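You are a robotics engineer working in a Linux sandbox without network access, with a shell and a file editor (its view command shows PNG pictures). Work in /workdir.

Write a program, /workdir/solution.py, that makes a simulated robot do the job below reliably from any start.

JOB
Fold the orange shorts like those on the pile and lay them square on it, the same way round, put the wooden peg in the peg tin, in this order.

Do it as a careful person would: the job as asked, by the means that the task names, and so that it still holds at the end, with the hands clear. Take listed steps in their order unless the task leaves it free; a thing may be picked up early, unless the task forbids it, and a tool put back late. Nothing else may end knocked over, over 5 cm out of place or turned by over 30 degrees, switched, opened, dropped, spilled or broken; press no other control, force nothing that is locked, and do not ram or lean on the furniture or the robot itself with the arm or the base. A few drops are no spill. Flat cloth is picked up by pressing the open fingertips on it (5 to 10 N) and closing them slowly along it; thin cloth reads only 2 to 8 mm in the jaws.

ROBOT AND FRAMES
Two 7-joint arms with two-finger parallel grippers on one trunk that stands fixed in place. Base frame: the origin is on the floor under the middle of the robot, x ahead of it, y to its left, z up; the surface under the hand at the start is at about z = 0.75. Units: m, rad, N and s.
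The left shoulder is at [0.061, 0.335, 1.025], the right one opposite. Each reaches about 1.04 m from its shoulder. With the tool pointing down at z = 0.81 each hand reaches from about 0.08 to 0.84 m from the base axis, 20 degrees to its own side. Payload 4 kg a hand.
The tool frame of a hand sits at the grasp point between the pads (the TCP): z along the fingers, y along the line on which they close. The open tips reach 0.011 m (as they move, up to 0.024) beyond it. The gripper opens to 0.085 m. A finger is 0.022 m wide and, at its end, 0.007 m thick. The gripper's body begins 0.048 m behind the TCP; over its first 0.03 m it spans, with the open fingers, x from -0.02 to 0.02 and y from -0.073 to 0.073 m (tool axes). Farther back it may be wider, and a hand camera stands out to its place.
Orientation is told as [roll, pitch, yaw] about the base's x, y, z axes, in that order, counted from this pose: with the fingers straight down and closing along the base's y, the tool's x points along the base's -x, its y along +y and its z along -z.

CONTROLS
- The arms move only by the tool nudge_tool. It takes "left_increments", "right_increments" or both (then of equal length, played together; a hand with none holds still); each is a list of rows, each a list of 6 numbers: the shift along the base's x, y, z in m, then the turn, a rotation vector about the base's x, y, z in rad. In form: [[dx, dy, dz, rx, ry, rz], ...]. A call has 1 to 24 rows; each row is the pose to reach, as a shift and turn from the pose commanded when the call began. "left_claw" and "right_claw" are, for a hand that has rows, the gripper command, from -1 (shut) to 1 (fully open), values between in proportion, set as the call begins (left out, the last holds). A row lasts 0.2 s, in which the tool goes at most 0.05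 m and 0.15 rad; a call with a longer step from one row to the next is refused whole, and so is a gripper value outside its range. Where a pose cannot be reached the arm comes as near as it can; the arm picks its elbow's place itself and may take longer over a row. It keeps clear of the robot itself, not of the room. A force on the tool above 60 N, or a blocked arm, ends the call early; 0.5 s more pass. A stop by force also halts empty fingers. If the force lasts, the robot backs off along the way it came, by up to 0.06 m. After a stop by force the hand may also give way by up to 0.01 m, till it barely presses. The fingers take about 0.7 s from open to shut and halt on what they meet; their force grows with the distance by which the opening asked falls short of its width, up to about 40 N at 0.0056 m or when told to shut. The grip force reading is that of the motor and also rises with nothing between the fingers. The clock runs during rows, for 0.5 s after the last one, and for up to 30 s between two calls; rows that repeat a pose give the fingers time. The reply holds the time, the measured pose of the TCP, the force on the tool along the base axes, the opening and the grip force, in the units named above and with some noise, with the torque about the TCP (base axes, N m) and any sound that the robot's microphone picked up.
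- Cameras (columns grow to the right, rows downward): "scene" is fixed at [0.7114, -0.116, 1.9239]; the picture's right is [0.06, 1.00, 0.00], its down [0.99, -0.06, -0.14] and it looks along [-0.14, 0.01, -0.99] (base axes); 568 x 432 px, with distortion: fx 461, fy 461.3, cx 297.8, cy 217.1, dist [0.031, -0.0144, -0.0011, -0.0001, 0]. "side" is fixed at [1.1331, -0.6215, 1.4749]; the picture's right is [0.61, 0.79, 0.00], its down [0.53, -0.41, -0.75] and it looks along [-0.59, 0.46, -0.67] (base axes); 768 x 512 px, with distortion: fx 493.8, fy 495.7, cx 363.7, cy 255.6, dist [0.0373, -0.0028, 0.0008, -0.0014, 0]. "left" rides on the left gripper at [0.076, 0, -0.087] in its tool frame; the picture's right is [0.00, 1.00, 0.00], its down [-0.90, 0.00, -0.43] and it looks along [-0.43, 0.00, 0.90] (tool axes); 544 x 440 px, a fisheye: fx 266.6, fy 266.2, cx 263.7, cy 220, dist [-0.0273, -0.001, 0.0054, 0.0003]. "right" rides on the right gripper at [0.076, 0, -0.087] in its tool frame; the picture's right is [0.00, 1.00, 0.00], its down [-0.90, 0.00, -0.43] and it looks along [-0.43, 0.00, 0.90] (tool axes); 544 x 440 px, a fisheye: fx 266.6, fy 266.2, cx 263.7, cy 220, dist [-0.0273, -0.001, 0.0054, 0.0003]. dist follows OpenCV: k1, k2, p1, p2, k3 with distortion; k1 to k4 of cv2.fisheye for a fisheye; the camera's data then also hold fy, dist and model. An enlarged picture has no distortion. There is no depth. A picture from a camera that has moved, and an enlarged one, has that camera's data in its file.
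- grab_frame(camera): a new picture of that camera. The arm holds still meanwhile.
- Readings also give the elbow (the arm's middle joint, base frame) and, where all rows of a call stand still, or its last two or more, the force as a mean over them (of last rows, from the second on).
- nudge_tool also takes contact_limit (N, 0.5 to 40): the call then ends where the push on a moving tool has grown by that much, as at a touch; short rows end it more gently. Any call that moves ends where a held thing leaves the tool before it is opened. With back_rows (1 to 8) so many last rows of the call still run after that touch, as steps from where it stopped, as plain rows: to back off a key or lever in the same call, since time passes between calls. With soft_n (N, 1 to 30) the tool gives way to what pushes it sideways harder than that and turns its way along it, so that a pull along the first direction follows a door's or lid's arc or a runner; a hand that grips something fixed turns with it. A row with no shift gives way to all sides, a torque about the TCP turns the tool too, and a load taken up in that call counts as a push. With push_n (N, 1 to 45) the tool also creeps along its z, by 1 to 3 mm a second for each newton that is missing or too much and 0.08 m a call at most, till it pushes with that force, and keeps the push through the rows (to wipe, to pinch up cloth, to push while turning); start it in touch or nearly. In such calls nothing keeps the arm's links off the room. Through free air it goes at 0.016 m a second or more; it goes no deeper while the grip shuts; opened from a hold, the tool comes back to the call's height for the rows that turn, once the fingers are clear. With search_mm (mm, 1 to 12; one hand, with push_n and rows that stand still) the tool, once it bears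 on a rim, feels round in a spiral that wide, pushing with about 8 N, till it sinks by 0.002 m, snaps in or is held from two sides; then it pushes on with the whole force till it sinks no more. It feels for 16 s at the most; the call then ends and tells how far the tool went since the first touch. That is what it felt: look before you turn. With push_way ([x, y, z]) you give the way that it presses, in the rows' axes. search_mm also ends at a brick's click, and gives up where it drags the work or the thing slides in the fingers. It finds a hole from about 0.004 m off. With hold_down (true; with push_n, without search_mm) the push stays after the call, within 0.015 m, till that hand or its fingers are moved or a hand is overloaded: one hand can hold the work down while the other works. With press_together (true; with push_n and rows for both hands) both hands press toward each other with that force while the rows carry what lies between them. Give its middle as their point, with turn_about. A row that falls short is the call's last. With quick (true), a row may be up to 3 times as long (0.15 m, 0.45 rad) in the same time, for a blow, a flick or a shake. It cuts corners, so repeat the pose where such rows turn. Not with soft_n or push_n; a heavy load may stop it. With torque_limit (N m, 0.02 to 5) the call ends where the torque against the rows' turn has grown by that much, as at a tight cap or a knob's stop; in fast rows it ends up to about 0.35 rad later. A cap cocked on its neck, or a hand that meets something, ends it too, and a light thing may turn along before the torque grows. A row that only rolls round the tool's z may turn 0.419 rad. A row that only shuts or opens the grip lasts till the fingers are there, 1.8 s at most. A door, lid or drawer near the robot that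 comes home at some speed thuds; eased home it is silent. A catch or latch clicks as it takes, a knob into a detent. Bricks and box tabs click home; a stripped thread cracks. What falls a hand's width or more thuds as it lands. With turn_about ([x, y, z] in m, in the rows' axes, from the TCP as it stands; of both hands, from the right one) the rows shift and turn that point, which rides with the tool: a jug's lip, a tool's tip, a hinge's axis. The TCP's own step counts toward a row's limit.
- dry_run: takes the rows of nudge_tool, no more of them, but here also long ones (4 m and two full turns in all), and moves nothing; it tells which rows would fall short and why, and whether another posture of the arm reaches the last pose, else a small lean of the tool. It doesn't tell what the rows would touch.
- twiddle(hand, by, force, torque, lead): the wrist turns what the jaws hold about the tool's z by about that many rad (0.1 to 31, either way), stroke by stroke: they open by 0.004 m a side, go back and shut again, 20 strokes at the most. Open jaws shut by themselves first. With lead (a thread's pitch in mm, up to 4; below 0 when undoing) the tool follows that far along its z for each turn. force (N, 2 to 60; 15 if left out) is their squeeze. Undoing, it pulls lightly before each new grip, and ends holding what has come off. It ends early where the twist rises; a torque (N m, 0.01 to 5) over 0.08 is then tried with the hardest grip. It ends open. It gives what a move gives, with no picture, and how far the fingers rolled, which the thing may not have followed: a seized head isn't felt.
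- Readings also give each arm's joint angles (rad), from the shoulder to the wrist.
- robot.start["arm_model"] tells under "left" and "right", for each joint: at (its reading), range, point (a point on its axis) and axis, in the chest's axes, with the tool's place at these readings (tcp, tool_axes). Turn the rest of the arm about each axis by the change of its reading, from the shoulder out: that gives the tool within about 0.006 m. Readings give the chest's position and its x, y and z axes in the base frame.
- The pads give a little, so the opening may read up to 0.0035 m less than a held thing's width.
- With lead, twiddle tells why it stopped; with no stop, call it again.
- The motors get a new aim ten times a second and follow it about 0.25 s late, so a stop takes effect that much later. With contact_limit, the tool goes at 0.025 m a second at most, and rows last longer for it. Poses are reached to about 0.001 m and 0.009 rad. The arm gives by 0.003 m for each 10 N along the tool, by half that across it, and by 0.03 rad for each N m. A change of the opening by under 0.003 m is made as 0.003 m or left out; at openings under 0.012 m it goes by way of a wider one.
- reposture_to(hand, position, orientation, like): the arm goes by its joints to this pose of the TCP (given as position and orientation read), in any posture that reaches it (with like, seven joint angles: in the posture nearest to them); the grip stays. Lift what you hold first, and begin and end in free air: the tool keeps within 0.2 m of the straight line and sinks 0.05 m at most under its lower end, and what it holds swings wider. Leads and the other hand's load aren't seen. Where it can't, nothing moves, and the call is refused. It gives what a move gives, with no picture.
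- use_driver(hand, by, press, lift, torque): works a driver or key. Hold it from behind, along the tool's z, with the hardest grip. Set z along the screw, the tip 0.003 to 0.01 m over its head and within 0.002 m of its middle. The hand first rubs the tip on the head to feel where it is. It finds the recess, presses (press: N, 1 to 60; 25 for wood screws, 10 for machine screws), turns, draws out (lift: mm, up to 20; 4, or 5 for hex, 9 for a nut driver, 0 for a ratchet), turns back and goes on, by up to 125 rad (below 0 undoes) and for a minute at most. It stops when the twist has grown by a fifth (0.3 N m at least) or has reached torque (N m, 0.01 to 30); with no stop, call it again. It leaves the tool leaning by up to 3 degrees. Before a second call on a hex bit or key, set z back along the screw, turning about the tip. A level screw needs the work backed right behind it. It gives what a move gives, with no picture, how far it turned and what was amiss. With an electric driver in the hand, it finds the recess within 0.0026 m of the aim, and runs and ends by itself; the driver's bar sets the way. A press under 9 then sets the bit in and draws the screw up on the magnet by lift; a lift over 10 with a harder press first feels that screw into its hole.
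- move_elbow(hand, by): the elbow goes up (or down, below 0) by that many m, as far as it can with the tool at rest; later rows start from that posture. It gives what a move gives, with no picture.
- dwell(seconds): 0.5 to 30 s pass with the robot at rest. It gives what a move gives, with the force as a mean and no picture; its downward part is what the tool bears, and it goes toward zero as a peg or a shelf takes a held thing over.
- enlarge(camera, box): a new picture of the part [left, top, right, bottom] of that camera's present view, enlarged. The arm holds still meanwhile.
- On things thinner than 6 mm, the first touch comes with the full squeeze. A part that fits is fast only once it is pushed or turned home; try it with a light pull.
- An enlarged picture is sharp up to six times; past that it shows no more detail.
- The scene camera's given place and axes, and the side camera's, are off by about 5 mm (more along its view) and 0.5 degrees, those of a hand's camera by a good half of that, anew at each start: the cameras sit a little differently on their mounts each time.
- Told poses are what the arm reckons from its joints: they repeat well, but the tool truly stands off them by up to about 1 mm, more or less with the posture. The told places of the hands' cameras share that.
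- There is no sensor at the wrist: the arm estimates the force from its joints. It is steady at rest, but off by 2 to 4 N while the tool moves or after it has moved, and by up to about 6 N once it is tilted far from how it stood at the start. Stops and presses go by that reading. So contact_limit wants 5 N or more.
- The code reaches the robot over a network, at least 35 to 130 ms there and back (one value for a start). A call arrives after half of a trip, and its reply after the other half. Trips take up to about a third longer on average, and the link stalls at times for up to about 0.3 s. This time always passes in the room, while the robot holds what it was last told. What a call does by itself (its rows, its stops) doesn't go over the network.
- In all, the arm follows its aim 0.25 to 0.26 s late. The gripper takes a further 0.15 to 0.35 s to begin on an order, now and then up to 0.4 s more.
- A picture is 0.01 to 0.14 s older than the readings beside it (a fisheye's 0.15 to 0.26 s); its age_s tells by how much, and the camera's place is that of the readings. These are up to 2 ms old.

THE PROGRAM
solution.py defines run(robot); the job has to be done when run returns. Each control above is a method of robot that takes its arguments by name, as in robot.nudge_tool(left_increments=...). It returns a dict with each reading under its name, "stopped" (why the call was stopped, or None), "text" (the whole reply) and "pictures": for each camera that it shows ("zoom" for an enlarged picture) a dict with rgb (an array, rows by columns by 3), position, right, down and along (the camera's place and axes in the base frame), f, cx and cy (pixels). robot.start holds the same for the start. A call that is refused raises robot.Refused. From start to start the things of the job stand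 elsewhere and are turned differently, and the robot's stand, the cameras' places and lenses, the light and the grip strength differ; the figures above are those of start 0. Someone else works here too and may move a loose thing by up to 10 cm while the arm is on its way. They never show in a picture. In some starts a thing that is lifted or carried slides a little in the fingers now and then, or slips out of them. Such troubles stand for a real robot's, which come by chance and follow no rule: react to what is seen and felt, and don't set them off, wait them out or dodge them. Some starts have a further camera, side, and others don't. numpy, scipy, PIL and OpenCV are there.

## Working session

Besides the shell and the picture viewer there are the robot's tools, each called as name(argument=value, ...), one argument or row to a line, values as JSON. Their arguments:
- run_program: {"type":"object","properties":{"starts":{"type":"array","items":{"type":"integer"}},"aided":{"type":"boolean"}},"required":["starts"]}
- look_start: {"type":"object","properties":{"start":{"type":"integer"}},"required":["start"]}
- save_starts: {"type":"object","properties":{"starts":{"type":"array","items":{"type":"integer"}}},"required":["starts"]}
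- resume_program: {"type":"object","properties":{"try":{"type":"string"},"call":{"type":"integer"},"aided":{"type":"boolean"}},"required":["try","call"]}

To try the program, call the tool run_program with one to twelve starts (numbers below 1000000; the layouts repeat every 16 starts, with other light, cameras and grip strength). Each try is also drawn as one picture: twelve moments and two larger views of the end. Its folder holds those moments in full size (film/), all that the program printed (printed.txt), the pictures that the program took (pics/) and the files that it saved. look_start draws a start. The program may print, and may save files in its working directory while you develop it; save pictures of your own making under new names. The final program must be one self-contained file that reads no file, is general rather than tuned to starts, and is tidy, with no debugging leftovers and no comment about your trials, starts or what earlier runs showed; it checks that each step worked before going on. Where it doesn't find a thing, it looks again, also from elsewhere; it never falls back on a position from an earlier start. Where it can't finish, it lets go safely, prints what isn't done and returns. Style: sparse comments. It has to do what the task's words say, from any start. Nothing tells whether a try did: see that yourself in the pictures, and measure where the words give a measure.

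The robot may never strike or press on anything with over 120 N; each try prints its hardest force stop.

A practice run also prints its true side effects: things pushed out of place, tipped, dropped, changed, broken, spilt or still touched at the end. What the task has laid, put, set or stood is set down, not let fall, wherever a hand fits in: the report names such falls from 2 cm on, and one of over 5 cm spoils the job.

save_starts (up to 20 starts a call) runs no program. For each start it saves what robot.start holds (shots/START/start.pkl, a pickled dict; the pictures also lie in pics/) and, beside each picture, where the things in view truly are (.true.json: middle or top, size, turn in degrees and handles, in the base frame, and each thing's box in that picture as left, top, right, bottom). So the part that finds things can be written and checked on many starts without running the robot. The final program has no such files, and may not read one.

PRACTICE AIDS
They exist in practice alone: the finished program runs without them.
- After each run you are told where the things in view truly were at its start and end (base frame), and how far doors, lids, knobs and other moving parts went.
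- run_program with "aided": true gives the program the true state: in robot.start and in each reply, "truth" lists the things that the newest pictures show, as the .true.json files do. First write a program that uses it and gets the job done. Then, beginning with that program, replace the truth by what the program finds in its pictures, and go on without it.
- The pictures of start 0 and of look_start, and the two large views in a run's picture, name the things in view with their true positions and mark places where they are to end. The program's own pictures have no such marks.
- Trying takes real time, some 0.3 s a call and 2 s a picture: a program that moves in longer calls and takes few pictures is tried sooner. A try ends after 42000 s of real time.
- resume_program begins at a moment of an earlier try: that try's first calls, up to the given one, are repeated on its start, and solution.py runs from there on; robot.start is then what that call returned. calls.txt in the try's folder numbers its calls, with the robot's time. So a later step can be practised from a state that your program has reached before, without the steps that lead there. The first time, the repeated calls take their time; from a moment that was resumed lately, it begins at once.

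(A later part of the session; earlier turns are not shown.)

View /tmp/s.png

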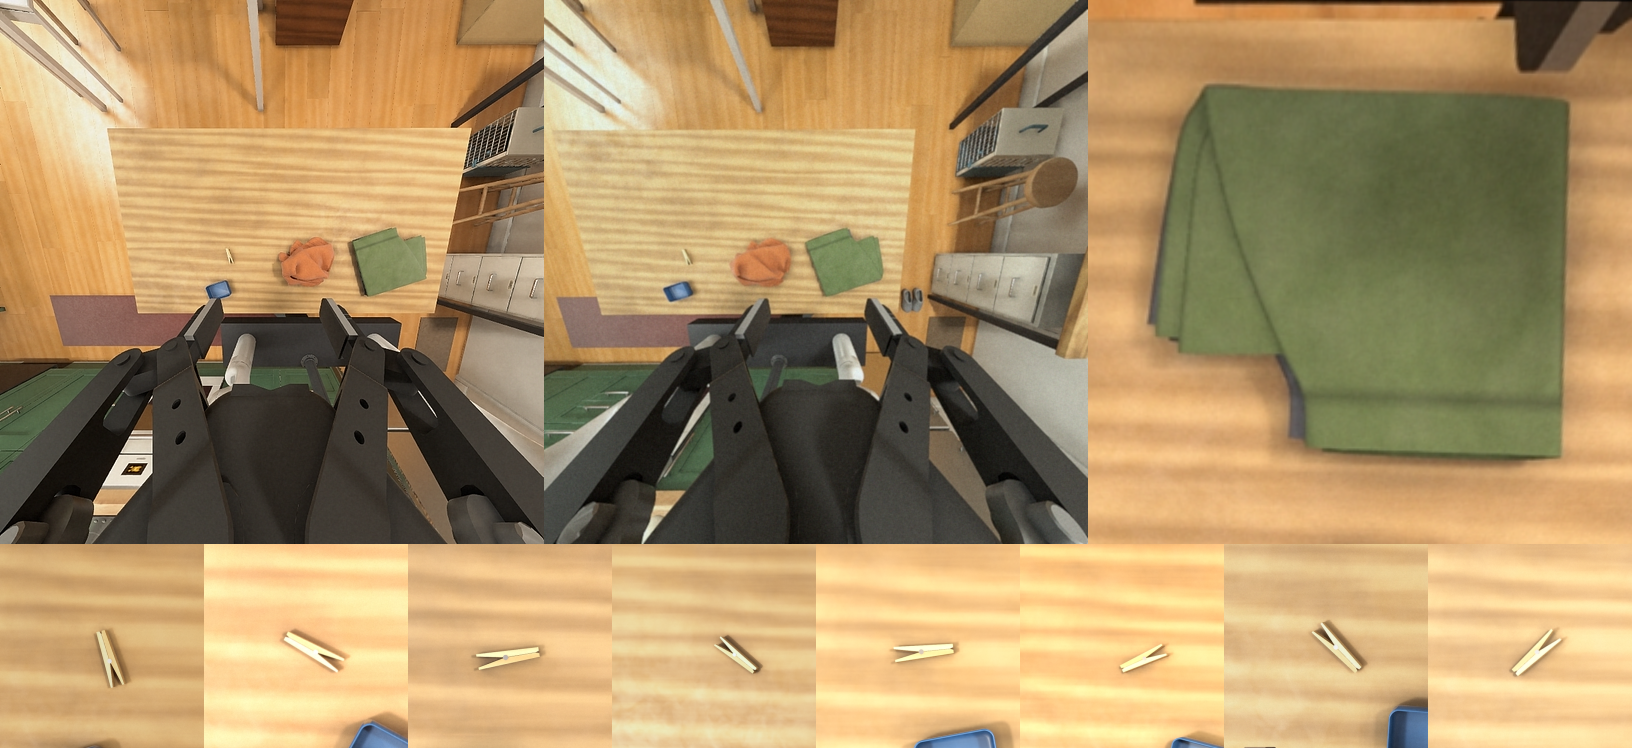

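```bash
cd /workdir; ls; ls dev runs; cat dev/base.py
```

```text
dev
pics
runs
shots
solution.py
start0
dev:
__pycache__
base.py
fake.py
kin.py
sheet.py
t1.py
t2.py
t3.py
t4.py
zo.py

runs:
002_start9
003_start0
004_start0
005_start6
006_start2
006_start4
006_start9
007_start0
007_start1
007_start10
007_start13
007_start14
007_start3
007_start4
007_start7
008_start1
008_start10
008_start11
008_start5
008_start6
008_start7
008_start8
008_start9
import time
import numpy as np
import cv2
from scipy.spatial.transform import Rotation as Rot

DOWN = np.diag([-1.0, 1.0, -1.0])
HANDS = ("left", "right")
SIDE = {"left": 1.0, "right": -1.0}
OTHER = {"left": "right", "right": "left"}
TABLE = 0.75
UPPER, FORE, PALM = 0.4207, 0.3144, 0.3095
LIMIT = np.array([3.054, 2.199, 3.054, 2.53, 3.054, 2.042, 3.054])
VERBOSE = True
PI = np.pi


def log(*a):
    with open("log.txt", "a") as f:
        print(*a, file=f)


def rotv(v):
    return Rot.from_rotvec(v).as_matrix()


def rz(a):
    return rotv([0, 0, a])


def unit(v):
    v = np.asarray(v, float)
    return v / max(np.linalg.norm(v), 1e-9)


def tool(yaw, lean=(0, 0)):
    """Fingers down, turned by yaw, then leant so that they point along lean (rad)."""
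    return rotv([lean[1], -lean[0], 0]) @ rz(yaw) @ DOWN


def zyz(m):
    return (np.arctan2(m[:, 1, 2], m[:, 0, 2]), np.arccos(np.clip(m[:, 2, 2], -1, 1)),
            np.arctan2(m[:, 2, 1], -m[:, 2, 0]))


def wrap(a):
    return (a + np.pi) % (2 * np.pi) - np.pi


def posture(hand, p, r):
    s = SIDE[hand]
    w = np.asarray(p) - PALM * r[:, 2] - np.array([0.06, 0.33 * s, 1.025])
    d = np.linalg.norm(w)
    slack = (UPPER + FORE - 0.008 - d) * 8
    d = min(d, UPPER + FORE - 0.002)
    u = unit(w)
    q4 = np.arccos(np.clip((d * d - UPPER ** 2 - FORE ** 2) / (2 * UPPER * FORE), -1, 1))
    a = np.arccos(np.clip((d * d + UPPER ** 2 - FORE ** 2) / (2 * UPPER * d), -1, 1))
    up = unit(np.array([-0.3, 0, 1]) - u * (u @ [-0.3, 0, 1]))
    psi = np.linspace(-1.2, 1.2, 25)
    e = np.cos(psi)[:, None] * up + np.sin(psi)[:, None] * np.cross(u, up)
    z = np.cos(a) * u + np.sin(a) * e
    y = np.cross(e, u)
    upper = np.stack([np.cross(y, z), y, z], 2)
    a1, q2, a3 = zyz(upper)
    a5, q6, a7 = zyz((upper @ rotv([0, q4, 0])).transpose(0, 2, 1) @ r @ np.diag([-1.0, -1, 1]))
    q = np.stack([-s * a1, q2, s * a3, q4 + 0 * q2, s * a5, q6, s * a7], 1)
    flip = q.copy()
    flip[:, 4], flip[:, 5], flip[:, 6] = wrap(q[:, 4] + np.pi), -q6, wrap(q[:, 6] + np.pi)
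    q = np.where((np.abs(q[:, 4]) > 2.2)[:, None], flip, q)
    room = np.minimum((LIMIT - np.abs(q)).min(1), slack)
    k = np.argmax(np.minimum(room, 0.4) - 0.1 * psi ** 2)
    return room[k], q[k]


class Cam:
    def __init__(self, pic):
        self.rgb = np.asarray(pic["rgb"])
        self.p = np.array(pic["position"], float)
        self.r = np.array([pic["right"], pic["down"], pic["along"]], float)
        self.f = np.array([pic["f"], pic.get("fy", pic["f"])], float)
        self.c = np.array([pic["cx"], pic["cy"]], float)
        self.fisheye = pic.get("model") == "fisheye"
        self.k = np.array(pic.get("dist", np.zeros(5)), float)

    def project(self, pts):
        v = (np.asarray(pts, float) - self.p) @ self.r.T
        k = self.k
        if self.fisheye:
            rho = np.hypot(v[..., 0], v[..., 1]) + 1e-12
            t = np.arctan2(rho, v[..., 2])
            t2 = t * t
            td = t * (1 + t2 * (k[0] + t2 * (k[1] + t2 * (k[2] + t2 * k[3]))))
            xy = v[..., :2] * (np.where(t < 1.5, td, 50) / rho)[..., None]
        else:
            xy = v[..., :2] / np.maximum(v[..., 2:], 1e-3)
            x, y = xy[..., 0], xy[..., 1]
            r2 = np.minimum(x * x + y * y, 2.0)
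            g = 1 + r2 * (k[0] + r2 * (k[1] + r2 * k[4]))
            xy = np.stack([x * g + 2 * k[2] * x * y + k[3] * (r2 + 2 * x * x),
                           y * g + k[2] * (r2 + 2 * y * y) + 2 * k[3] * x * y], -1)
        return xy * self.f + self.c


def ortho(cam, x0, x1, y0, y1, res, z=TABLE):
    xs, ys = np.meshgrid(np.arange(x0, x1, res), np.arange(y0, y1, res), indexing="ij")
    uv = cam.project(np.stack([xs, ys, 0 * xs + z], -1)).astype(np.float32)
    return cv2.remap(cam.rgb, uv[..., 0], uv[..., 1], cv2.INTER_LINEAR)


class Rig:
    def __init__(self, robot):
        self.robot = robot
        self.last = robot.start

    def pos(self, h):
        return np.array(self.last[h + "_position"], float)

    def rot(self, h):
        return Rot.from_euler("xyz", self.last[h + "_orientation"]).as_matrix() @ DOWN

    def width(self, h):
        return self.last[h + "_gripper_width"]

    def note(self, what, t):
        if VERBOSE:
            extra = [l for l in self.last["text"].split("\n") if not l.startswith(("clock", "left_", "right_", "chest")) and "joints allow" not in l]
            log("%s %.0fs t%.1f" % (what, time.time() - t, self.last["clock"]),
                  *["%s %s w%.1f F%.0f" % (h[0], self.pos(h).round(3), 1000 * self.width(h), np.linalg.norm(self.last[h + "_ft_force"])) for h in HANDS], *[e[:170] for e in extra if "mean force" not in e])

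    def play(self, paths, claws=None, **kw):
        n = len(next(iter(paths.values())))
        for i in range(0, n, 24):
            args = dict(kw)
            for h, path in paths.items():
                p0, r0 = self.pos(h), self.rot(h)
                args[h + "_increments"] = [
                    [float(v) for v in np.r_[p - p0, Rot.from_matrix(r @ r0.T).as_rotvec()]]
                    for p, r in path[i:i + 24]]
                if claws and h in claws and i == 0:
                    args[h + "_claw"] = float(claws[h])
            t = time.time()
            self.last = self.robot.nudge_tool(**args)
            self.note("nudge %d" % n, t)
            if self.last["stopped"]:
                break
        return self.last

    def route(self, ways, speed=0.045, hold=0, turn=0.135):
        now = {h: (self.pos(h), self.rot(h)) for h in ways}
        paths = {h: [] for h in ways}
        for k in range(len(next(iter(ways.values())))):
            legs, n = {}, 1
            for h in ways:
                p, r = ways[h][k]
                p = now[h][0] if p is None else np.array(p, float)
                r = now[h][1] if r is None else r
                w = Rot.from_matrix(r @ now[h][1].T).as_rotvec()
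                legs[h] = p, r, w
                n = max(n, int(np.ceil(np.linalg.norm(p - now[h][0]) / speed)), int(np.ceil(np.linalg.norm(w) / turn)))
            for h, (p, r, w) in legs.items():
                paths[h] += [(now[h][0] + t * (p - now[h][0]), rotv(t * w) @ now[h][1]) for t in np.arange(1, n + 1) / n]
                now[h] = p, r
        return {h: path + [now[h]] * hold for h, path in paths.items()}

    def move(self, goals, speed=0.045, claws=None, hold=0, **kw):
        ways = {h: g if isinstance(g, list) else [g] for h, g in goals.items()}
        return self.play(self.route(ways, speed, hold), claws, **kw)

    def repose(self, h, p, r):
        t = time.time()
        room, q = posture(h, p, r)
        self.last = self.robot.reposture_to(hand=h, position=[float(v) for v in p], orientation=[float(v) for v in Rot.from_matrix(r @ DOWN).as_euler("xyz")], like=[float(v) for v in q])
        self.note("repose %.2f %s %s" % (room, q.round(2), self.last[h + "_joint angles"]), t)

    def shot(self, name):
        r = self.robot.grab_frame(camera=name)
        self.truth = r.get("truth")
        return Cam(r["pictures"][name])

    def show(self):
        for t in self.truth or []:
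            if "own_corners" in t:
                log("TRUTH", t["own_corners"], "neck", t["neck"], "open", t["lies_open"], "top", t["top_z"])
                return t


RES = 0.0025
X0, X1, Y0, Y1 = 0.15, 1.15, -0.9, 0.9
GRID = np.stack(np.meshgrid(np.arange(X0, X1, RES), np.arange(Y0, Y1, RES), indexing="ij"), -1)


def reach(h, p, yaw, least=0.0, room=0.15):
    out = unit(np.array(p[:2]) - [0.06, 0.33 * SIDE[h]])
    best = None
    for a in np.arange(least, 1.6, 0.05):
        r = tool(yaw, out * a)
        m = posture(h, p, r)[0]
        if m >= room:
            return r
        if best is None or m > best[0]:
            best = m, r
    return best[1]


def ease(h, p, r, room=0.12):
    """r, leant away from the shoulder by as little as makes p reachable."""
    out = unit(np.array(p[:2]) - [0.06, 0.33 * SIDE[h]])
    best = None
    for a in np.arange(0, 1.5, 0.04):
        leant = rotv([out[1] * a, -out[0] * a, 0]) @ r
        m = posture(h, p, leant)[0]
        if m >= room:
            return np.array(p, float), leant
        if best is None or m > best[0]:
            best = m, leant
    return np.array(p, float), best[1]


def chroma(rgb):
    l = np.log(cv2.GaussianBlur(rgb.astype(np.float32), (0, 0), 0.7) + 4)
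    return l[..., 0] - l[..., 1], l[..., 1] - l[..., 2], l[..., 1]


def top_view(cam, z=TABLE):
    uv = cam.project(np.dstack([GRID, np.full(GRID.shape[:2], z)])).astype(np.float32)
    return cv2.remap(cam.rgb, uv[..., 0], uv[..., 1], cv2.INTER_LINEAR)


def largest(mask):
    n, lab, st, _ = cv2.connectedComponentsWithStats(mask.astype(np.uint8))
    return lab == 1 + np.argmax(st[1:, 4]) if n > 1 else np.zeros(mask.shape, bool)


def orange(rgb):
    rg, gb, g = chroma(rgb)
    score = rg - 0.6 * gb
    wood = (g > 4.4) & (gb > 0.2) & (gb < 0.55) & (rg > 0.03) & (rg < 0.33)
    base = np.median(score[wood]) if wood.any() else 0.0
    m = (score > base + 0.11) & (gb > 0.25) & (rg > 0.25) & (g > 3.0)
    m = cv2.morphologyEx(m.astype(np.uint8), cv2.MORPH_OPEN, np.ones((3, 3)))
    return cv2.morphologyEx(m, cv2.MORPH_CLOSE, np.ones((5, 5))) > 0



def tip_length(gap):
    return float(np.sqrt(0.0572 ** 2 - (gap / 2 - 0.006) ** 2) - 0.0329)


def grasp_rot(h, p, closing, strict=0.5, max_lean=0.75):
    """Tool orientation with level fingertips at p that closes as nearly along `closing` as reach allows."""
    best = None
    want = np.arctan2(closing[1], closing[0]) - PI / 2
    out = np.array(p[:2]) - [0.06, 0.33 * SIDE[h]]
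    natural = PI + np.arctan2(out[1], out[0])
    for off in np.radians(np.arange(-180, 180, 15)):
        yaw = want + off
        miss = abs(wrap(2 * off)) / 2
        away = abs(wrap(yaw - natural))
        if away > 2.1:
            continue
        ax = np.array([np.cos(yaw), np.sin(yaw)])
        ax *= np.sign(ax @ out)
        for lean in np.arange(0, max_lean + 0.01, 0.075):
            cost = lean + strict * miss + 0.1 * away
            if best and cost >= best[0]:
                break
            r = tool(yaw, ax * lean)
            if min(posture(h, np.array(p) - 0.02 * r[:, 2] + [0, 0, d], r)[0] for d in (0.0, 0.04)) > 0.1:
                best = cost, r
    return best


def pinch(g, spots, gap=0.05, force=6, clear=0.025):
    ext = tip_length(gap)
    at = {}
    for h, (p, r) in spots.items():
        low = -np.sign(r[2, 0]) * r[:, 0] * min(1.0, abs(r[2, 0]) / 0.3)
        q = np.array(p) - ext * r[:, 2] - 0.005 * low
        q[2] = p[2] - ext * r[2, 2] + 0.011 * abs(r[2, 0])
        at[h] = q, r
    g.move({h: [ease(h, q + [0, 0, clear + 0.06], r), (q + [0, 0, clear], r)] for h, (q, r) in at.items()}, claws={h: gap / 0.0425 - 1 for h in at})
    g.move({h: (q - [0, 0, 0.001], r) for h, (q, r) in at.items()}, contact_limit=force)
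    g.move({h: (None, None) for h in at}, hold=2, claws={h: -1 for h in at}, push_n=force)
    return {h: g.width(h) > 0.0008 for h in at}


def survey_pose(h):
    return np.array([0.47, 0.2 * SIDE[h], 1.25]), tool(PI, (0.3, 0))


def park_pose(h):
    return np.array([0.38, 0.5 * SIDE[h], 1.15]), tool(PI)


def seen(cam, z=TABLE):
    uv = cam.project(np.dstack([GRID, np.full(GRID.shape[:2], z)])).astype(np.float32)
    rgb = cv2.remap(cam.rgb, uv[..., 0], uv[..., 1], cv2.INTER_LINEAR)
    rg, gb, g = chroma(rgb)
    inside = (uv[..., 0] > 2) & (uv[..., 1] > 2) & (uv[..., 0] < cam.rgb.shape[1] - 3) & (uv[..., 1] < cam.rgb.shape[0] - 3)
    inside &= np.linalg.norm(uv - cam.c, axis=-1) < 1.07 * cam.f[0]
    hand = (uv[..., 1] > cam.c[1] + 15) & (np.abs(rg) + np.abs(gb) < 0.4) & (g < 5.2)
    hand = cv2.dilate(hand.astype(np.uint8), np.ones((9, 9))) > 0
    return rgb, inside & ~hand


def cloth_mask(views):
    yes = np.zeros(GRID.shape[:2], bool)
    no = yes.copy()
    for rgb, valid in views:
        m = orange(rgb)
        yes |= m & valid
        no |= ~m & valid
    return largest(yes & ~no & (GRID[..., 0] < 1.1))


def outline(mask):
    c = max(cv2.findContours(mask.astype(np.uint8), cv2.RETR_EXTERNAL, cv2.CHAIN_APPROX_NONE)[0], key=len)[:, 0]
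    return c[:, ::-1]


def corners(mask, radius=0.04):
    n = int(radius / RES)
    yy, xx = np.mgrid[-n:n + 1, -n:n + 1]
    disc = (xx ** 2 + yy ** 2 <= n * n).astype(np.float32)
    disc /= disc.sum()
    m = mask.astype(np.float32)
    c = outline(mask)
    cover, di, dj = (cv2.filter2D(m, -1, disc * w.astype(np.float32))[c[:, 0], c[:, 1]] for w in (1 + 0 * xx, yy, xx))
    pts = GRID[c[:, 0], c[:, 1]]
    found = []
    for k in np.argsort(cover):
        if cover[k] > 0.46:
            break
        if all(np.linalg.norm(pts[k] - f[0]) > radius for f in found):
            found.append((pts[k], unit([di[k], dj[k]]), float(cover[k])))
    return found


def save(name, img, m=None, marks=(), truth=None):
    img = np.ascontiguousarray(img.copy())
    px = lambda p: (int((p[1] - Y0) / RES), int((p[0] - X0) / RES))
    if m is not None:
        cv2.drawContours(img, cv2.findContours(m.astype(np.uint8), cv2.RETR_LIST, cv2.CHAIN_APPROX_NONE)[0], -1, (0, 255, 0), 1)
    for p in marks:
        cv2.circle(img, px(p), 4, (0, 0, 255), 1)
    if truth:
        for n, p in zip("HHWWN", truth["own_corners"] + [truth["neck"]]):
            cv2.circle(img, px(p), 2, (255, 255, 255), -1)
            cv2.putText(img, n, px(p), 0, 0.45, (0, 0, 0), 1)
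    cv2.imwrite(name + ".png", img[..., ::-1])
```

```bash
cd /workdir; cat runs/007_start1/solution.py; cat dev/fake.py; cat dev/sheet.py; cat dev/zo.py; cat dev/t3.py
```

```text
import sys; sys.path.insert(0,'/workdir/dev')
from base import *
import pickle
N=[0]
def look(g, zoom=True):
    g.move({h:survey_pose(h) for h in HANDS})
    cams=[g.shot(h) for h in HANDS]; t=g.show()
    views=[seen(c) for c in cams]; m=cloth_mask(views)
    c=GRID[m].mean(0); k=0 if c[1]>0 else 1
    save('v%d'%N[0],views[k][0],m,[f[0] for f in corners(m)],t)
    pickle.dump(t,open('t%d.pkl'%N[0],'wb')); N[0]+=1
    if zoom:
        for cam,h in zip(cams,HANDS):
            uv=cam.project(np.c_[GRID[m],np.full(m.sum(),TABLE)]); lo=np.maximum(uv.min(0)-8,0); hi=np.minimum(uv.max(0)+8,[543,439])
            g.robot.enlarge(camera=h,box=[int(v) for v in np.r_[lo,hi]])
    return m,t

def best_grasp(h,f,inset=0.022):
    p=np.r_[f[0]+inset*f[1],TABLE]
    b=grasp_rot(h,p,[-f[1][1],f[1][0]],0.15)
    return None if b is None else (b[0],h,p,b[1])

def release(g,hands):
    g.move({h:(None,None) for h in hands},claws={h:0.2 for h in hands})
    g.move({h:(g.pos(h)-0.08*g.rot(h)[:,2],None) for h in hands})

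def strip(g,h,p,r,clear):
    s=SIDE[h]
    g.move({h:ease(h,p+[0,0,0.2],r),OTHER[h]:park_pose(OTHER[h])})
    ok=pinch(g,{h:(p,r)},clear=clear)
    if not ok[h]:
        release(g,[h]); return False
    q=g.pos(h); q[2]=1.15; q[:2]+=0.3*(np.array([0.68,-s*0.1])-q[:2])
    T=[0.68,-s*0.12,1.5]; M=[0.76,s*0.1,1.2]; E=[0.78,s*0.5,0.80]
    g.move({h:[(q,reach(h,q,PI,0.3)),(T,reach(h,T,PI,1.0))]},hold=2)
    g.shot("scene"); g.show()
    g.move({h:[(M,reach(h,M,PI,0.6)),(E,reach(h,E,PI))]})
    release(g,[h])
    return True

def spread(g,fa,fb,span,top,near,outward):
    fa,fb=sorted([fa,fb],key=lambda f:-f[0][1])
    gs={h:best_grasp(h,f) for h,f in zip(HANDS,(fa,fb))}
    if None in gs.values(): log("unreachable"); return False
    g.move({h:ease(h,v[2]+[0,0,0.2],v[3]) for h,v in gs.items()})
    ok=pinch(g,{h:(v[2],v[3]) for h,v in gs.items()})
    if not all(ok.values()):
        release(g,HANDS); return False
    yc=0.0
    mid=(g.pos("left")+g.pos("right"))/2
    def at(x,z,least,y=yc,w=span): return {h:ease(h,[x,y+SIDE[h]*w/2,z],tool(PI,(least,0))) for h in HANDS}
    d=min(span,np.linalg.norm(g.pos("left")-g.pos("right")))
    way=[at(min(mid[0],0.7),1.1,0.4,mid[1]/2,d),at(0.65,top,0.9)]
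    g.move({h:[w[h] for w in way] for h in HANDS},hold=2)
    g.shot("scene"); g.show()
    if outward: way=[at(near,1.27,0.5),at(near+0.47,0.80,0.6)]
    else: way=[at(near+0.5,1.27,1.1),at(near,0.785,0.0)]
    g.move({h:[w[h] for w in way] for h in HANDS})
    release(g,HANDS)
    return True

def run(robot):
    t0=time.time()
    g = Rig(robot)
    for h in HANDS: g.repose(h,*park_pose(h))
    m,t=look(g)
    opts=[(f[2]+0.1*b[0],b) for f in corners(m)[:4] for h in HANDS for b in [best_grasp(h,f)] if b]
    _,h,p,r=min(opts,key=lambda o:o[0])[1]
    strip(g,h,p,r,0.05)
    m,t=look(g)
    f=max(corners(m),key=lambda f:-SIDE[h]*f[0][1])
    _,h,p,r=min([b for k in HANDS for b in [best_grasp(k,f)] if b],key=lambda b:b[0]-0.2*(b[1]!=h))
    strip(g,h,p,r,0.03)
    m,t=look(g)
    cs=corners(m)
    spread(g,max(cs,key=lambda f:f[0][1]),min(cs,key=lambda f:f[0][1]),0.54,1.35,0.42,True)
    m,t=look(g)
    cs=corners(m)
    fs=[min(cs,key=lambda f:np.linalg.norm(f[0]-w[:2])) for w in t["own_corners"][2:]]
    if all(np.linalg.norm(f[0]-w[:2])<0.035 for f,w in zip(fs,t["own_corners"][2:])):
        spread(g,*fs,0.34,1.35,0.42,False)
        m,t=look(g)
    print("total real",time.time()-t0)
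import pickle,numpy as np,sys,runpy,os
from scipy.spatial.transform import Rotation as Rot
sys.path.insert(0,'/workdir/dev')
import base,json,glob
from PIL import Image
def loadpic(f):
    d=json.load(open(f[:-4]+'.json')); d['rgb']=np.array(Image.open(f).convert('RGB')); return d
class Fake:
    class Refused(Exception): pass
    def __init__(s,i,pic):
        s.start=pickle.load(open(f'/workdir/shots/{i}/start.pkl','rb')); s.st=dict(s.start); s.pic=loadpic(pic)
        s.truth=json.load(open(f'/workdir/shots/{i}/pics/000_scene.true.json'))['things']; s.st['text']=''
    def nudge_tool(s,**k):
        s.st=dict(s.st)
        for h in base.HANDS:
            if h+'_increments' in k:
                rows=np.array(k[h+'_increments']); assert len(rows)<=24
                p0=np.array(s.st[h+'_position']); r0=Rot.from_euler('xyz',s.st[h+'_orientation'])
                assert np.linalg.norm(np.diff(np.r_[[np.zeros(3)],rows[:,:3]],axis=0),axis=1).max()<=(0.15 if k.get('quick') else 0.05)
                rooms=[base.posture(h,p0+r[:3],(Rot.from_rotvec(r[3:])*r0).as_matrix()@base.DOWN)[0] for r in rows]
                if min(rooms)<0.03: print('TIGHT',h,np.round(min(rooms),2),(p0+rows[np.argmin(rooms),:3]).round(2))
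                s.st[h+'_position']=list(p0+rows[-1,:3]); s.st[h+'_orientation']=list((Rot.from_rotvec(rows[-1,3:])*r0).as_euler('xyz'))
                if h+'_claw' in k: s.st[h+'_gripper_width']=max(0.004,(k[h+'_claw']+1)*0.0425)
        s.st['clock']+=0.5+0.2*len(rows)
        return s.st
    def reposture_to(s,hand,position,orientation,like):
        s.st=dict(s.st); s.st[hand+'_position']=position; s.st[hand+'_orientation']=orientation; return s.st
    def grab_frame(s,camera): return {'pictures':{camera:s.pic},'truth':s.truth}
    def enlarge(s,camera,box): return {'pictures':{'zoom':s.pic},'truth':s.truth}
    def dwell(s,seconds): return s.st
if __name__=='__main__':
    os.makedirs('/tmp/fk',exist_ok=True); os.chdir('/tmp/fk')
    r=Fake(int(sys.argv[1]),sys.argv[2]); runpy.run_path('/workdir/solution.py')['run'](r); print('clock',r.st['clock'])
import sys,glob,os
from PIL import Image,ImageDraw
def sheet(files,out,cols=3,w=620):
    ims=[]
    for f in files:
        im=Image.open(f).convert('RGB'); s=w/im.width
        im=im.resize((w,int(im.height*s)),Image.LANCZOS); ImageDraw.Draw(im).text((3,3),'/'.join(f.split('/')[-3:]).replace('runs/','').replace('/pics',''),fill=(0,255,255)); ims.append(im)
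    h=max(i.height for i in ims); rows=(len(ims)+cols-1)//cols
    W=Image.new('RGB',(w*cols,h*rows))
    for j,im in enumerate(ims): W.paste(im,((j%cols)*w,(j//cols)*h))
    W.save(out)
if __name__=='__main__':
    sheet(sys.argv[3:],'/tmp/s.png',int(sys.argv[1]),int(sys.argv[2]))
import sys; sys.path.insert(0,'/workdir/dev')
from base import *
from fake import loadpic
import glob
def zooms(run): return sorted(glob.glob(f'/workdir/runs/{run}/pics/*zoom.png'))
if __name__=='__main__':
    z=zooms('007_start1')[-2:]
    ims=[ortho(Cam(loadpic(f)),0.3,0.88,-0.34,0.34,0.0008) for f in z]
    print([Cam(loadpic(f)).rgb.shape for f in z],[Cam(loadpic(f)).f for f in z])
    cv2.imwrite('/tmp/s.png',np.hstack(ims)[...,::-1])
import sys; sys.path.insert(0,'/workdir/dev')
from zo import *
from scipy import ndimage as ni
def ridge(rgb,s):
    g=np.log(rgb[...,1].astype(np.float32)+rgb[...,2]*0.5+rgb[...,0]*0.5+10)
    a=ni.gaussian_filter(g,s,order=(2,0));b=ni.gaussian_filter(g,s,order=(1,1));c=ni.gaussian_filter(g,s,order=(0,2))
    return ((a+c)/2+np.sqrt(((a-c)/2)**2+b*b))*s*s
rows=[]
for run,k in [('007_start7',6),('007_start0',6),('007_start4',6)]:
    c=Cam(loadpic(zooms(run)[k])); im=ortho(c,0.45,1.0,-0.38,0.38,0.001)
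    r=np.clip(255-ridge(im,1.3)*255/0.035,0,255).astype(np.uint8)
    rows.append(np.hstack([im,np.dstack([r]*3)]))
cv2.imwrite('/tmp/s.png',np.vstack(rows)[...,::-1])
```

```bash
cd /workdir; ls start0/pics runs/007_start1 runs/007_start1/pics runs/008_start1; python3 dev/sheet.py 2 760 start0/pics/000_scene.png start0/pics/000_side.png
```

```text
runs/007_start1:
calls.txt
film
film.png
log.txt
pics
printed.txt
solution.py
t0.pkl
t1.pkl
t2.pkl
t3.pkl
t4.pkl
v0.png
v1.png
v2.png
v3.png
v4.png

runs/007_start1/pics:
000_left.json
000_left.png
000_right.json
000_right.png
000_scene.json
000_scene.png
000_side.json
000_side.png
006_left.json
006_left.png
007_right.json
007_right.png
008_zoom.json
008_zoom.png
009_zoom.json
009_zoom.png
018_scene.json
018_scene.png
024_left.json
024_left.png
025_right.json
025_right.png
026_zoom.json
026_zoom.png
028_zoom.json
028_zoom.png
036_scene.json
036_scene.png
043_left.json
043_left.png
044_right.json
044_right.png
045_zoom.json
045_zoom.png
046_zoom.json
046_zoom.png
054_scene.json
054_scene.png
061_left.json
061_left.png
062_right.json
062_right.png
063_zoom.json
063_zoom.png
064_zoom.json
064_zoom.png
072_scene.json
072_scene.png
078_left.json
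078_left.png
079_right.json
079_right.png
080_zoom.json
080_zoom.png
081_zoom.json
081_zoom.png

runs/008_start1:
calls.txt
film
film.png
log.txt
out.pkl
pics
printed.txt
solution.py

start0/pics:
000_left.json
000_left.png
000_right.json
000_right.png
000_scene.json
000_scene.png
000_side.json
000_side.png
```

View /tmp/s.png

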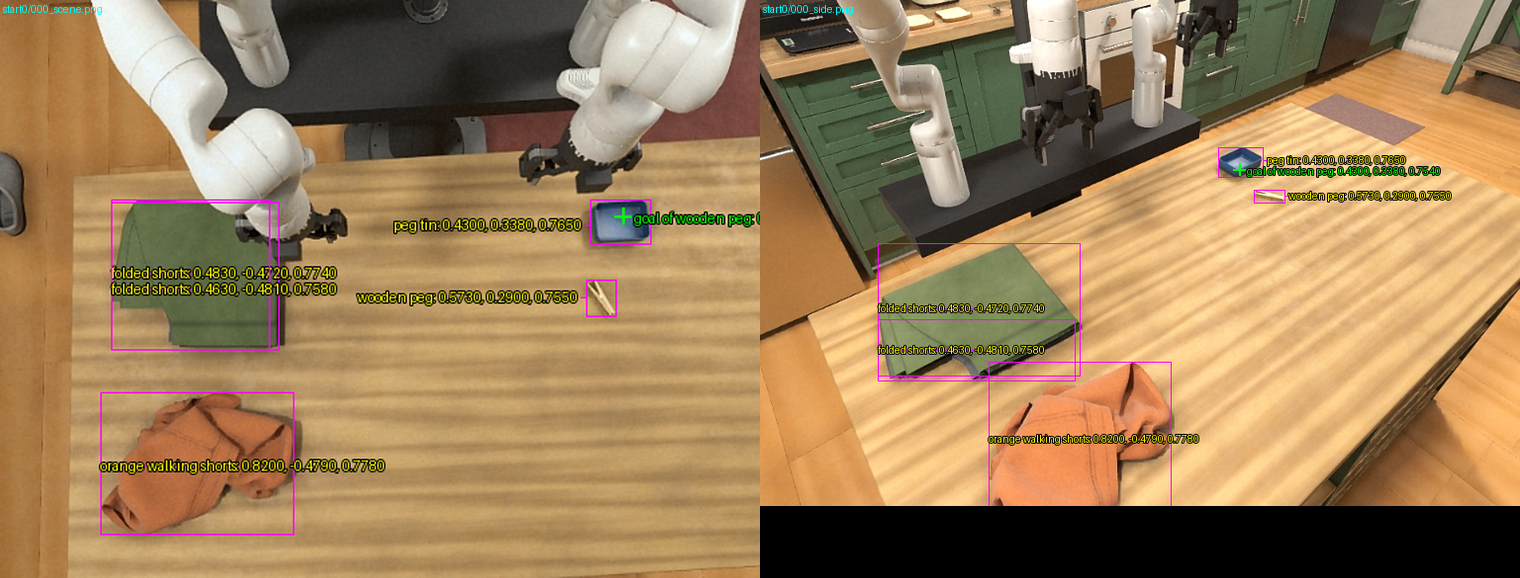

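```bash
cd /workdir; python3 dev/sheet.py 4 480 $(for s in 0 1 3 4 7 10 13 14; do echo runs/007_start$s/v{0,1,2,3}.png; done); cat runs/007_start1/log.txt | cut -c1-220 | head -70
```

```text
repose 0.41 [-1.13  0.15 -0.77  1.4   0.11  1.63  0.37] [-1.042, 0.162, -0.67, 1.386, 0.101, 1.627, 0.382] 6s t8.9 l [0.38 0.5  1.15] w85.3 F2 r [0.372 0.06  0.992] w85.3 F1
repose 0.41 [-1.13  0.15 -0.77  1.4   0.11  1.63  0.37] [-1.059, 0.161, -0.689, 1.389, 0.101, 1.623, 0.387] 5s t15.0 l [0.38 0.5  1.15] w85.3 F2 r [ 0.38 -0.5   1.15] w85.3 F2
nudge 8 3s t17.9 l [0.47  0.199 1.25 ] w85.3 F3 r [ 0.47  -0.201  1.25 ] w85.3 F1
TRUTH [[0.418, 0.074, 0.751], [0.435, -0.055, 0.751], [0.553, -0.067, 0.752], [0.569, 0.084, 0.753]] neck [0.498, -0.024, 0.752] open 0.18 top 0.859
nudge 11 3s t22.0 l [0.38 0.5  1.15] w85.3 F2 r [0.498 0.151 0.951] w85.3 F2
nudge 4 12s t23.3 l [0.38 0.5  1.15] w85.3 F2 r [0.497 0.15  0.821] w50.3 F2
nudge 2 65s t25.9 l [0.38 0.5  1.15] w85.3 F2 r [0.495 0.15  0.773] w50.3 F6
nudge 3 76s t28.7 l [0.38 0.5  1.15] w85.3 F2 r [0.497 0.149 0.776] w4.8 F7
nudge 20 142s t34.0 l [0.38 0.5  1.15] w85.3 F1 r [0.678 0.12  1.495] w4.4 F3
TRUTH [[0.691, 0.204, 1.417], [0.587, 0.057, 0.905], [0.736, 0.097, 0.957], [0.746, 0.143, 1.206]] neck [0.648, 0.159, 1.101] open 0.11 top 1.517
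nudge 22 136s t39.0 l [0.38 0.5  1.15] w85.3 F2 r [ 0.78  -0.5    0.802] w4.4 F4
nudge 1 37s t40.4 l [0.38 0.5  1.15] w85.3 F2 r [ 0.78  -0.499  0.8  ] w51.3 F3
nudge 2 22s t41.3 l [0.38 0.5  1.15] w85.3 F2 r [ 0.768 -0.497  0.879] w51.3 F3
nudge 13 18s t45.2 l [0.47  0.199 1.251] w85.3 F2 r [ 0.471 -0.2    1.25 ] w51.3 F2
TRUTH [[0.811, -0.446, 0.761], [0.636, -0.125, 0.751], [0.81, -0.044, 0.752], [0.773, -0.26, 0.781]] neck [0.738, -0.17, 0.786] open 0.34 top 0.812
nudge 11 3s t49.2 l [0.38 0.5  1.15] w85.3 F2 r [ 0.806 -0.068  0.951] w51.3 F2
nudge 4 2s t50.8 l [0.38 0.5  1.15] w85.3 F3 r [ 0.806 -0.07   0.802] w51.3 F2
nudge 1 35s t52.7 l [0.38 0.5  1.15] w85.3 F3 r [ 0.807 -0.069  0.775] w51.7 F3
nudge 3 84s t55.9 l [0.38 0.5  1.15] w85.3 F2 r [ 0.809 -0.07   0.778] w4.8 F7
nudge 20 109s t60.6 l [0.38 0.5  1.15] w85.3 F3 r [0.678 0.121 1.494] w4.8 F4
TRUTH [[0.677, 0.111, 0.851], [0.719, 0.18, 1.04], [0.708, 0.135, 1.499], [0.743, 0.03, 1.178]] neck [0.705, 0.083, 1.355] open 0.1 top 1.506
nudge 22 116s t66.5 l [0.38 0.5  1.15] w85.3 F2 r [ 0.78  -0.499  0.8  ] w4.8 F3
nudge 1 27s t69.0 l [0.38 0.5  1.15] w85.3 F2 r [ 0.78  -0.5    0.799] w51.3 F3
nudge 2 1s t70.0 l [0.38 0.5  1.15] w85.3 F1 r [ 0.768 -0.497  0.878] w51.3 F2
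nudge 13 3s t73.9 l [0.469 0.202 1.25 ] w85.3 F2 r [ 0.471 -0.201  1.249] w51.3 F2
TRUTH [[0.718, 0.001, 0.752], [0.672, -0.089, 0.791], [0.796, -0.52, 0.76], [0.848, -0.198, 0.756]] neck [0.807, -0.382, 0.752] open 0.36 top 0.802
nudge 12 3s t78.1 l [ 0.708 -0.008  0.951] w85.3 F3 r [ 0.774 -0.524  0.951] w51.3 F3
nudge 5 4s t80.5 l [ 0.708 -0.009  0.796] w50.3 F1 r [ 0.773 -0.524  0.798] w51.3 F3
nudge 1 17s t82.1 l [ 0.708 -0.009  0.774] w50.7 F3 r [ 0.774 -0.525  0.772] w51.3 F4
nudge 3 101s t88.1 l [ 0.709 -0.011  0.777] w5.1 F7 r [ 0.774 -0.526  0.776] w4.4 F6
nudge 17 67s t92.0 l [0.65  0.271 1.343] w5.1 F2 r [ 0.65  -0.268  1.346] w4.1 F3
TRUTH [[0.676, 0.271, 1.332], [0.72, -0.186, 0.889], [0.666, -0.267, 1.343], [0.739, -0.02, 1.114]] neck [0.698, -0.173, 1.208] open 0.27 top 1.351
nudge 21 85s t97.9 l [0.889 0.27  0.8  ] w4.8 F1 r [ 0.89  -0.271  0.799] w4.1 F2
nudge 1 15s t99.2 l [0.89  0.271 0.8  ] w51.3 F1 r [ 0.89  -0.271  0.798] w50.3 F2
nudge 2 3s t100.9 l [0.844 0.27  0.866] w51.3 F3 r [ 0.846 -0.272  0.866] w50.3 F4
nudge 13 2s t104.8 l [0.47  0.2   1.249] w51.3 F2 r [ 0.47 -0.2   1.25] w50.3 F2
TRUTH [[0.914, 0.283, 0.751], [0.481, -0.127, 0.76], [0.91, -0.287, 0.77], [0.871, -0.041, 0.752]] neck [0.796, -0.175, 0.753] open 0.53 top 0.799
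nudge 13 3s t109.3 l [ 0.856 -0.033  0.951] w51.3 F2 r [ 0.9   -0.281  0.951] w50.3 F3
nudge 5 8s t111.7 l [ 0.85  -0.032  0.799] w51.3 F2 r [ 0.897 -0.279  0.798] w50.3 F4
nudge 1 17s t113.6 l [ 0.851 -0.031  0.776] w51.3 F4 r [ 0.897 -0.28   0.776] w50.3 F5
nudge 3 50s t117.7 l [ 0.851 -0.033  0.779] w2.7 F7 r [ 0.897 -0.282  0.777] w7.5 F8
nudge 18 40s t121.9 l [0.649 0.17  1.344] w2.7 F3 r [ 0.649 -0.166  1.345] w7.5 F3
TRUTH [[0.657, 0.254, 0.886], [0.616, -0.249, 0.879], [0.664, -0.163, 1.341], [0.682, 0.171, 1.332]] neck [0.691, -0.021, 1.301] open 0.16 top 1.349
nudge 23 60s t127.1 l [0.423 0.17  0.788] w2.7 F6 r [ 0.423 -0.169  0.786] w7.5 F6
nudge 1 40s t130.2 l [0.424 0.169 0.787] w50.7 F1 r [ 0.424 -0.168  0.786] w51.3 F1
nudge 2 9s t131.3 l [0.42  0.172 0.863] w50.7 F2 r [ 0.42  -0.171  0.864] w51.3 F2
nudge 9 6s t133.6 l [0.47  0.201 1.25 ] w50.7 F1 r [ 0.47 -0.2   1.25] w51.3 F3
TRUTH [[0.811, 0.249, 0.752], [0.798, -0.262, 0.764], [0.349, -0.17, 0.772], [0.367, 0.16, 0.786]] neck [0.361, -0.019, 0.759] open 0.85 top 0.797
```

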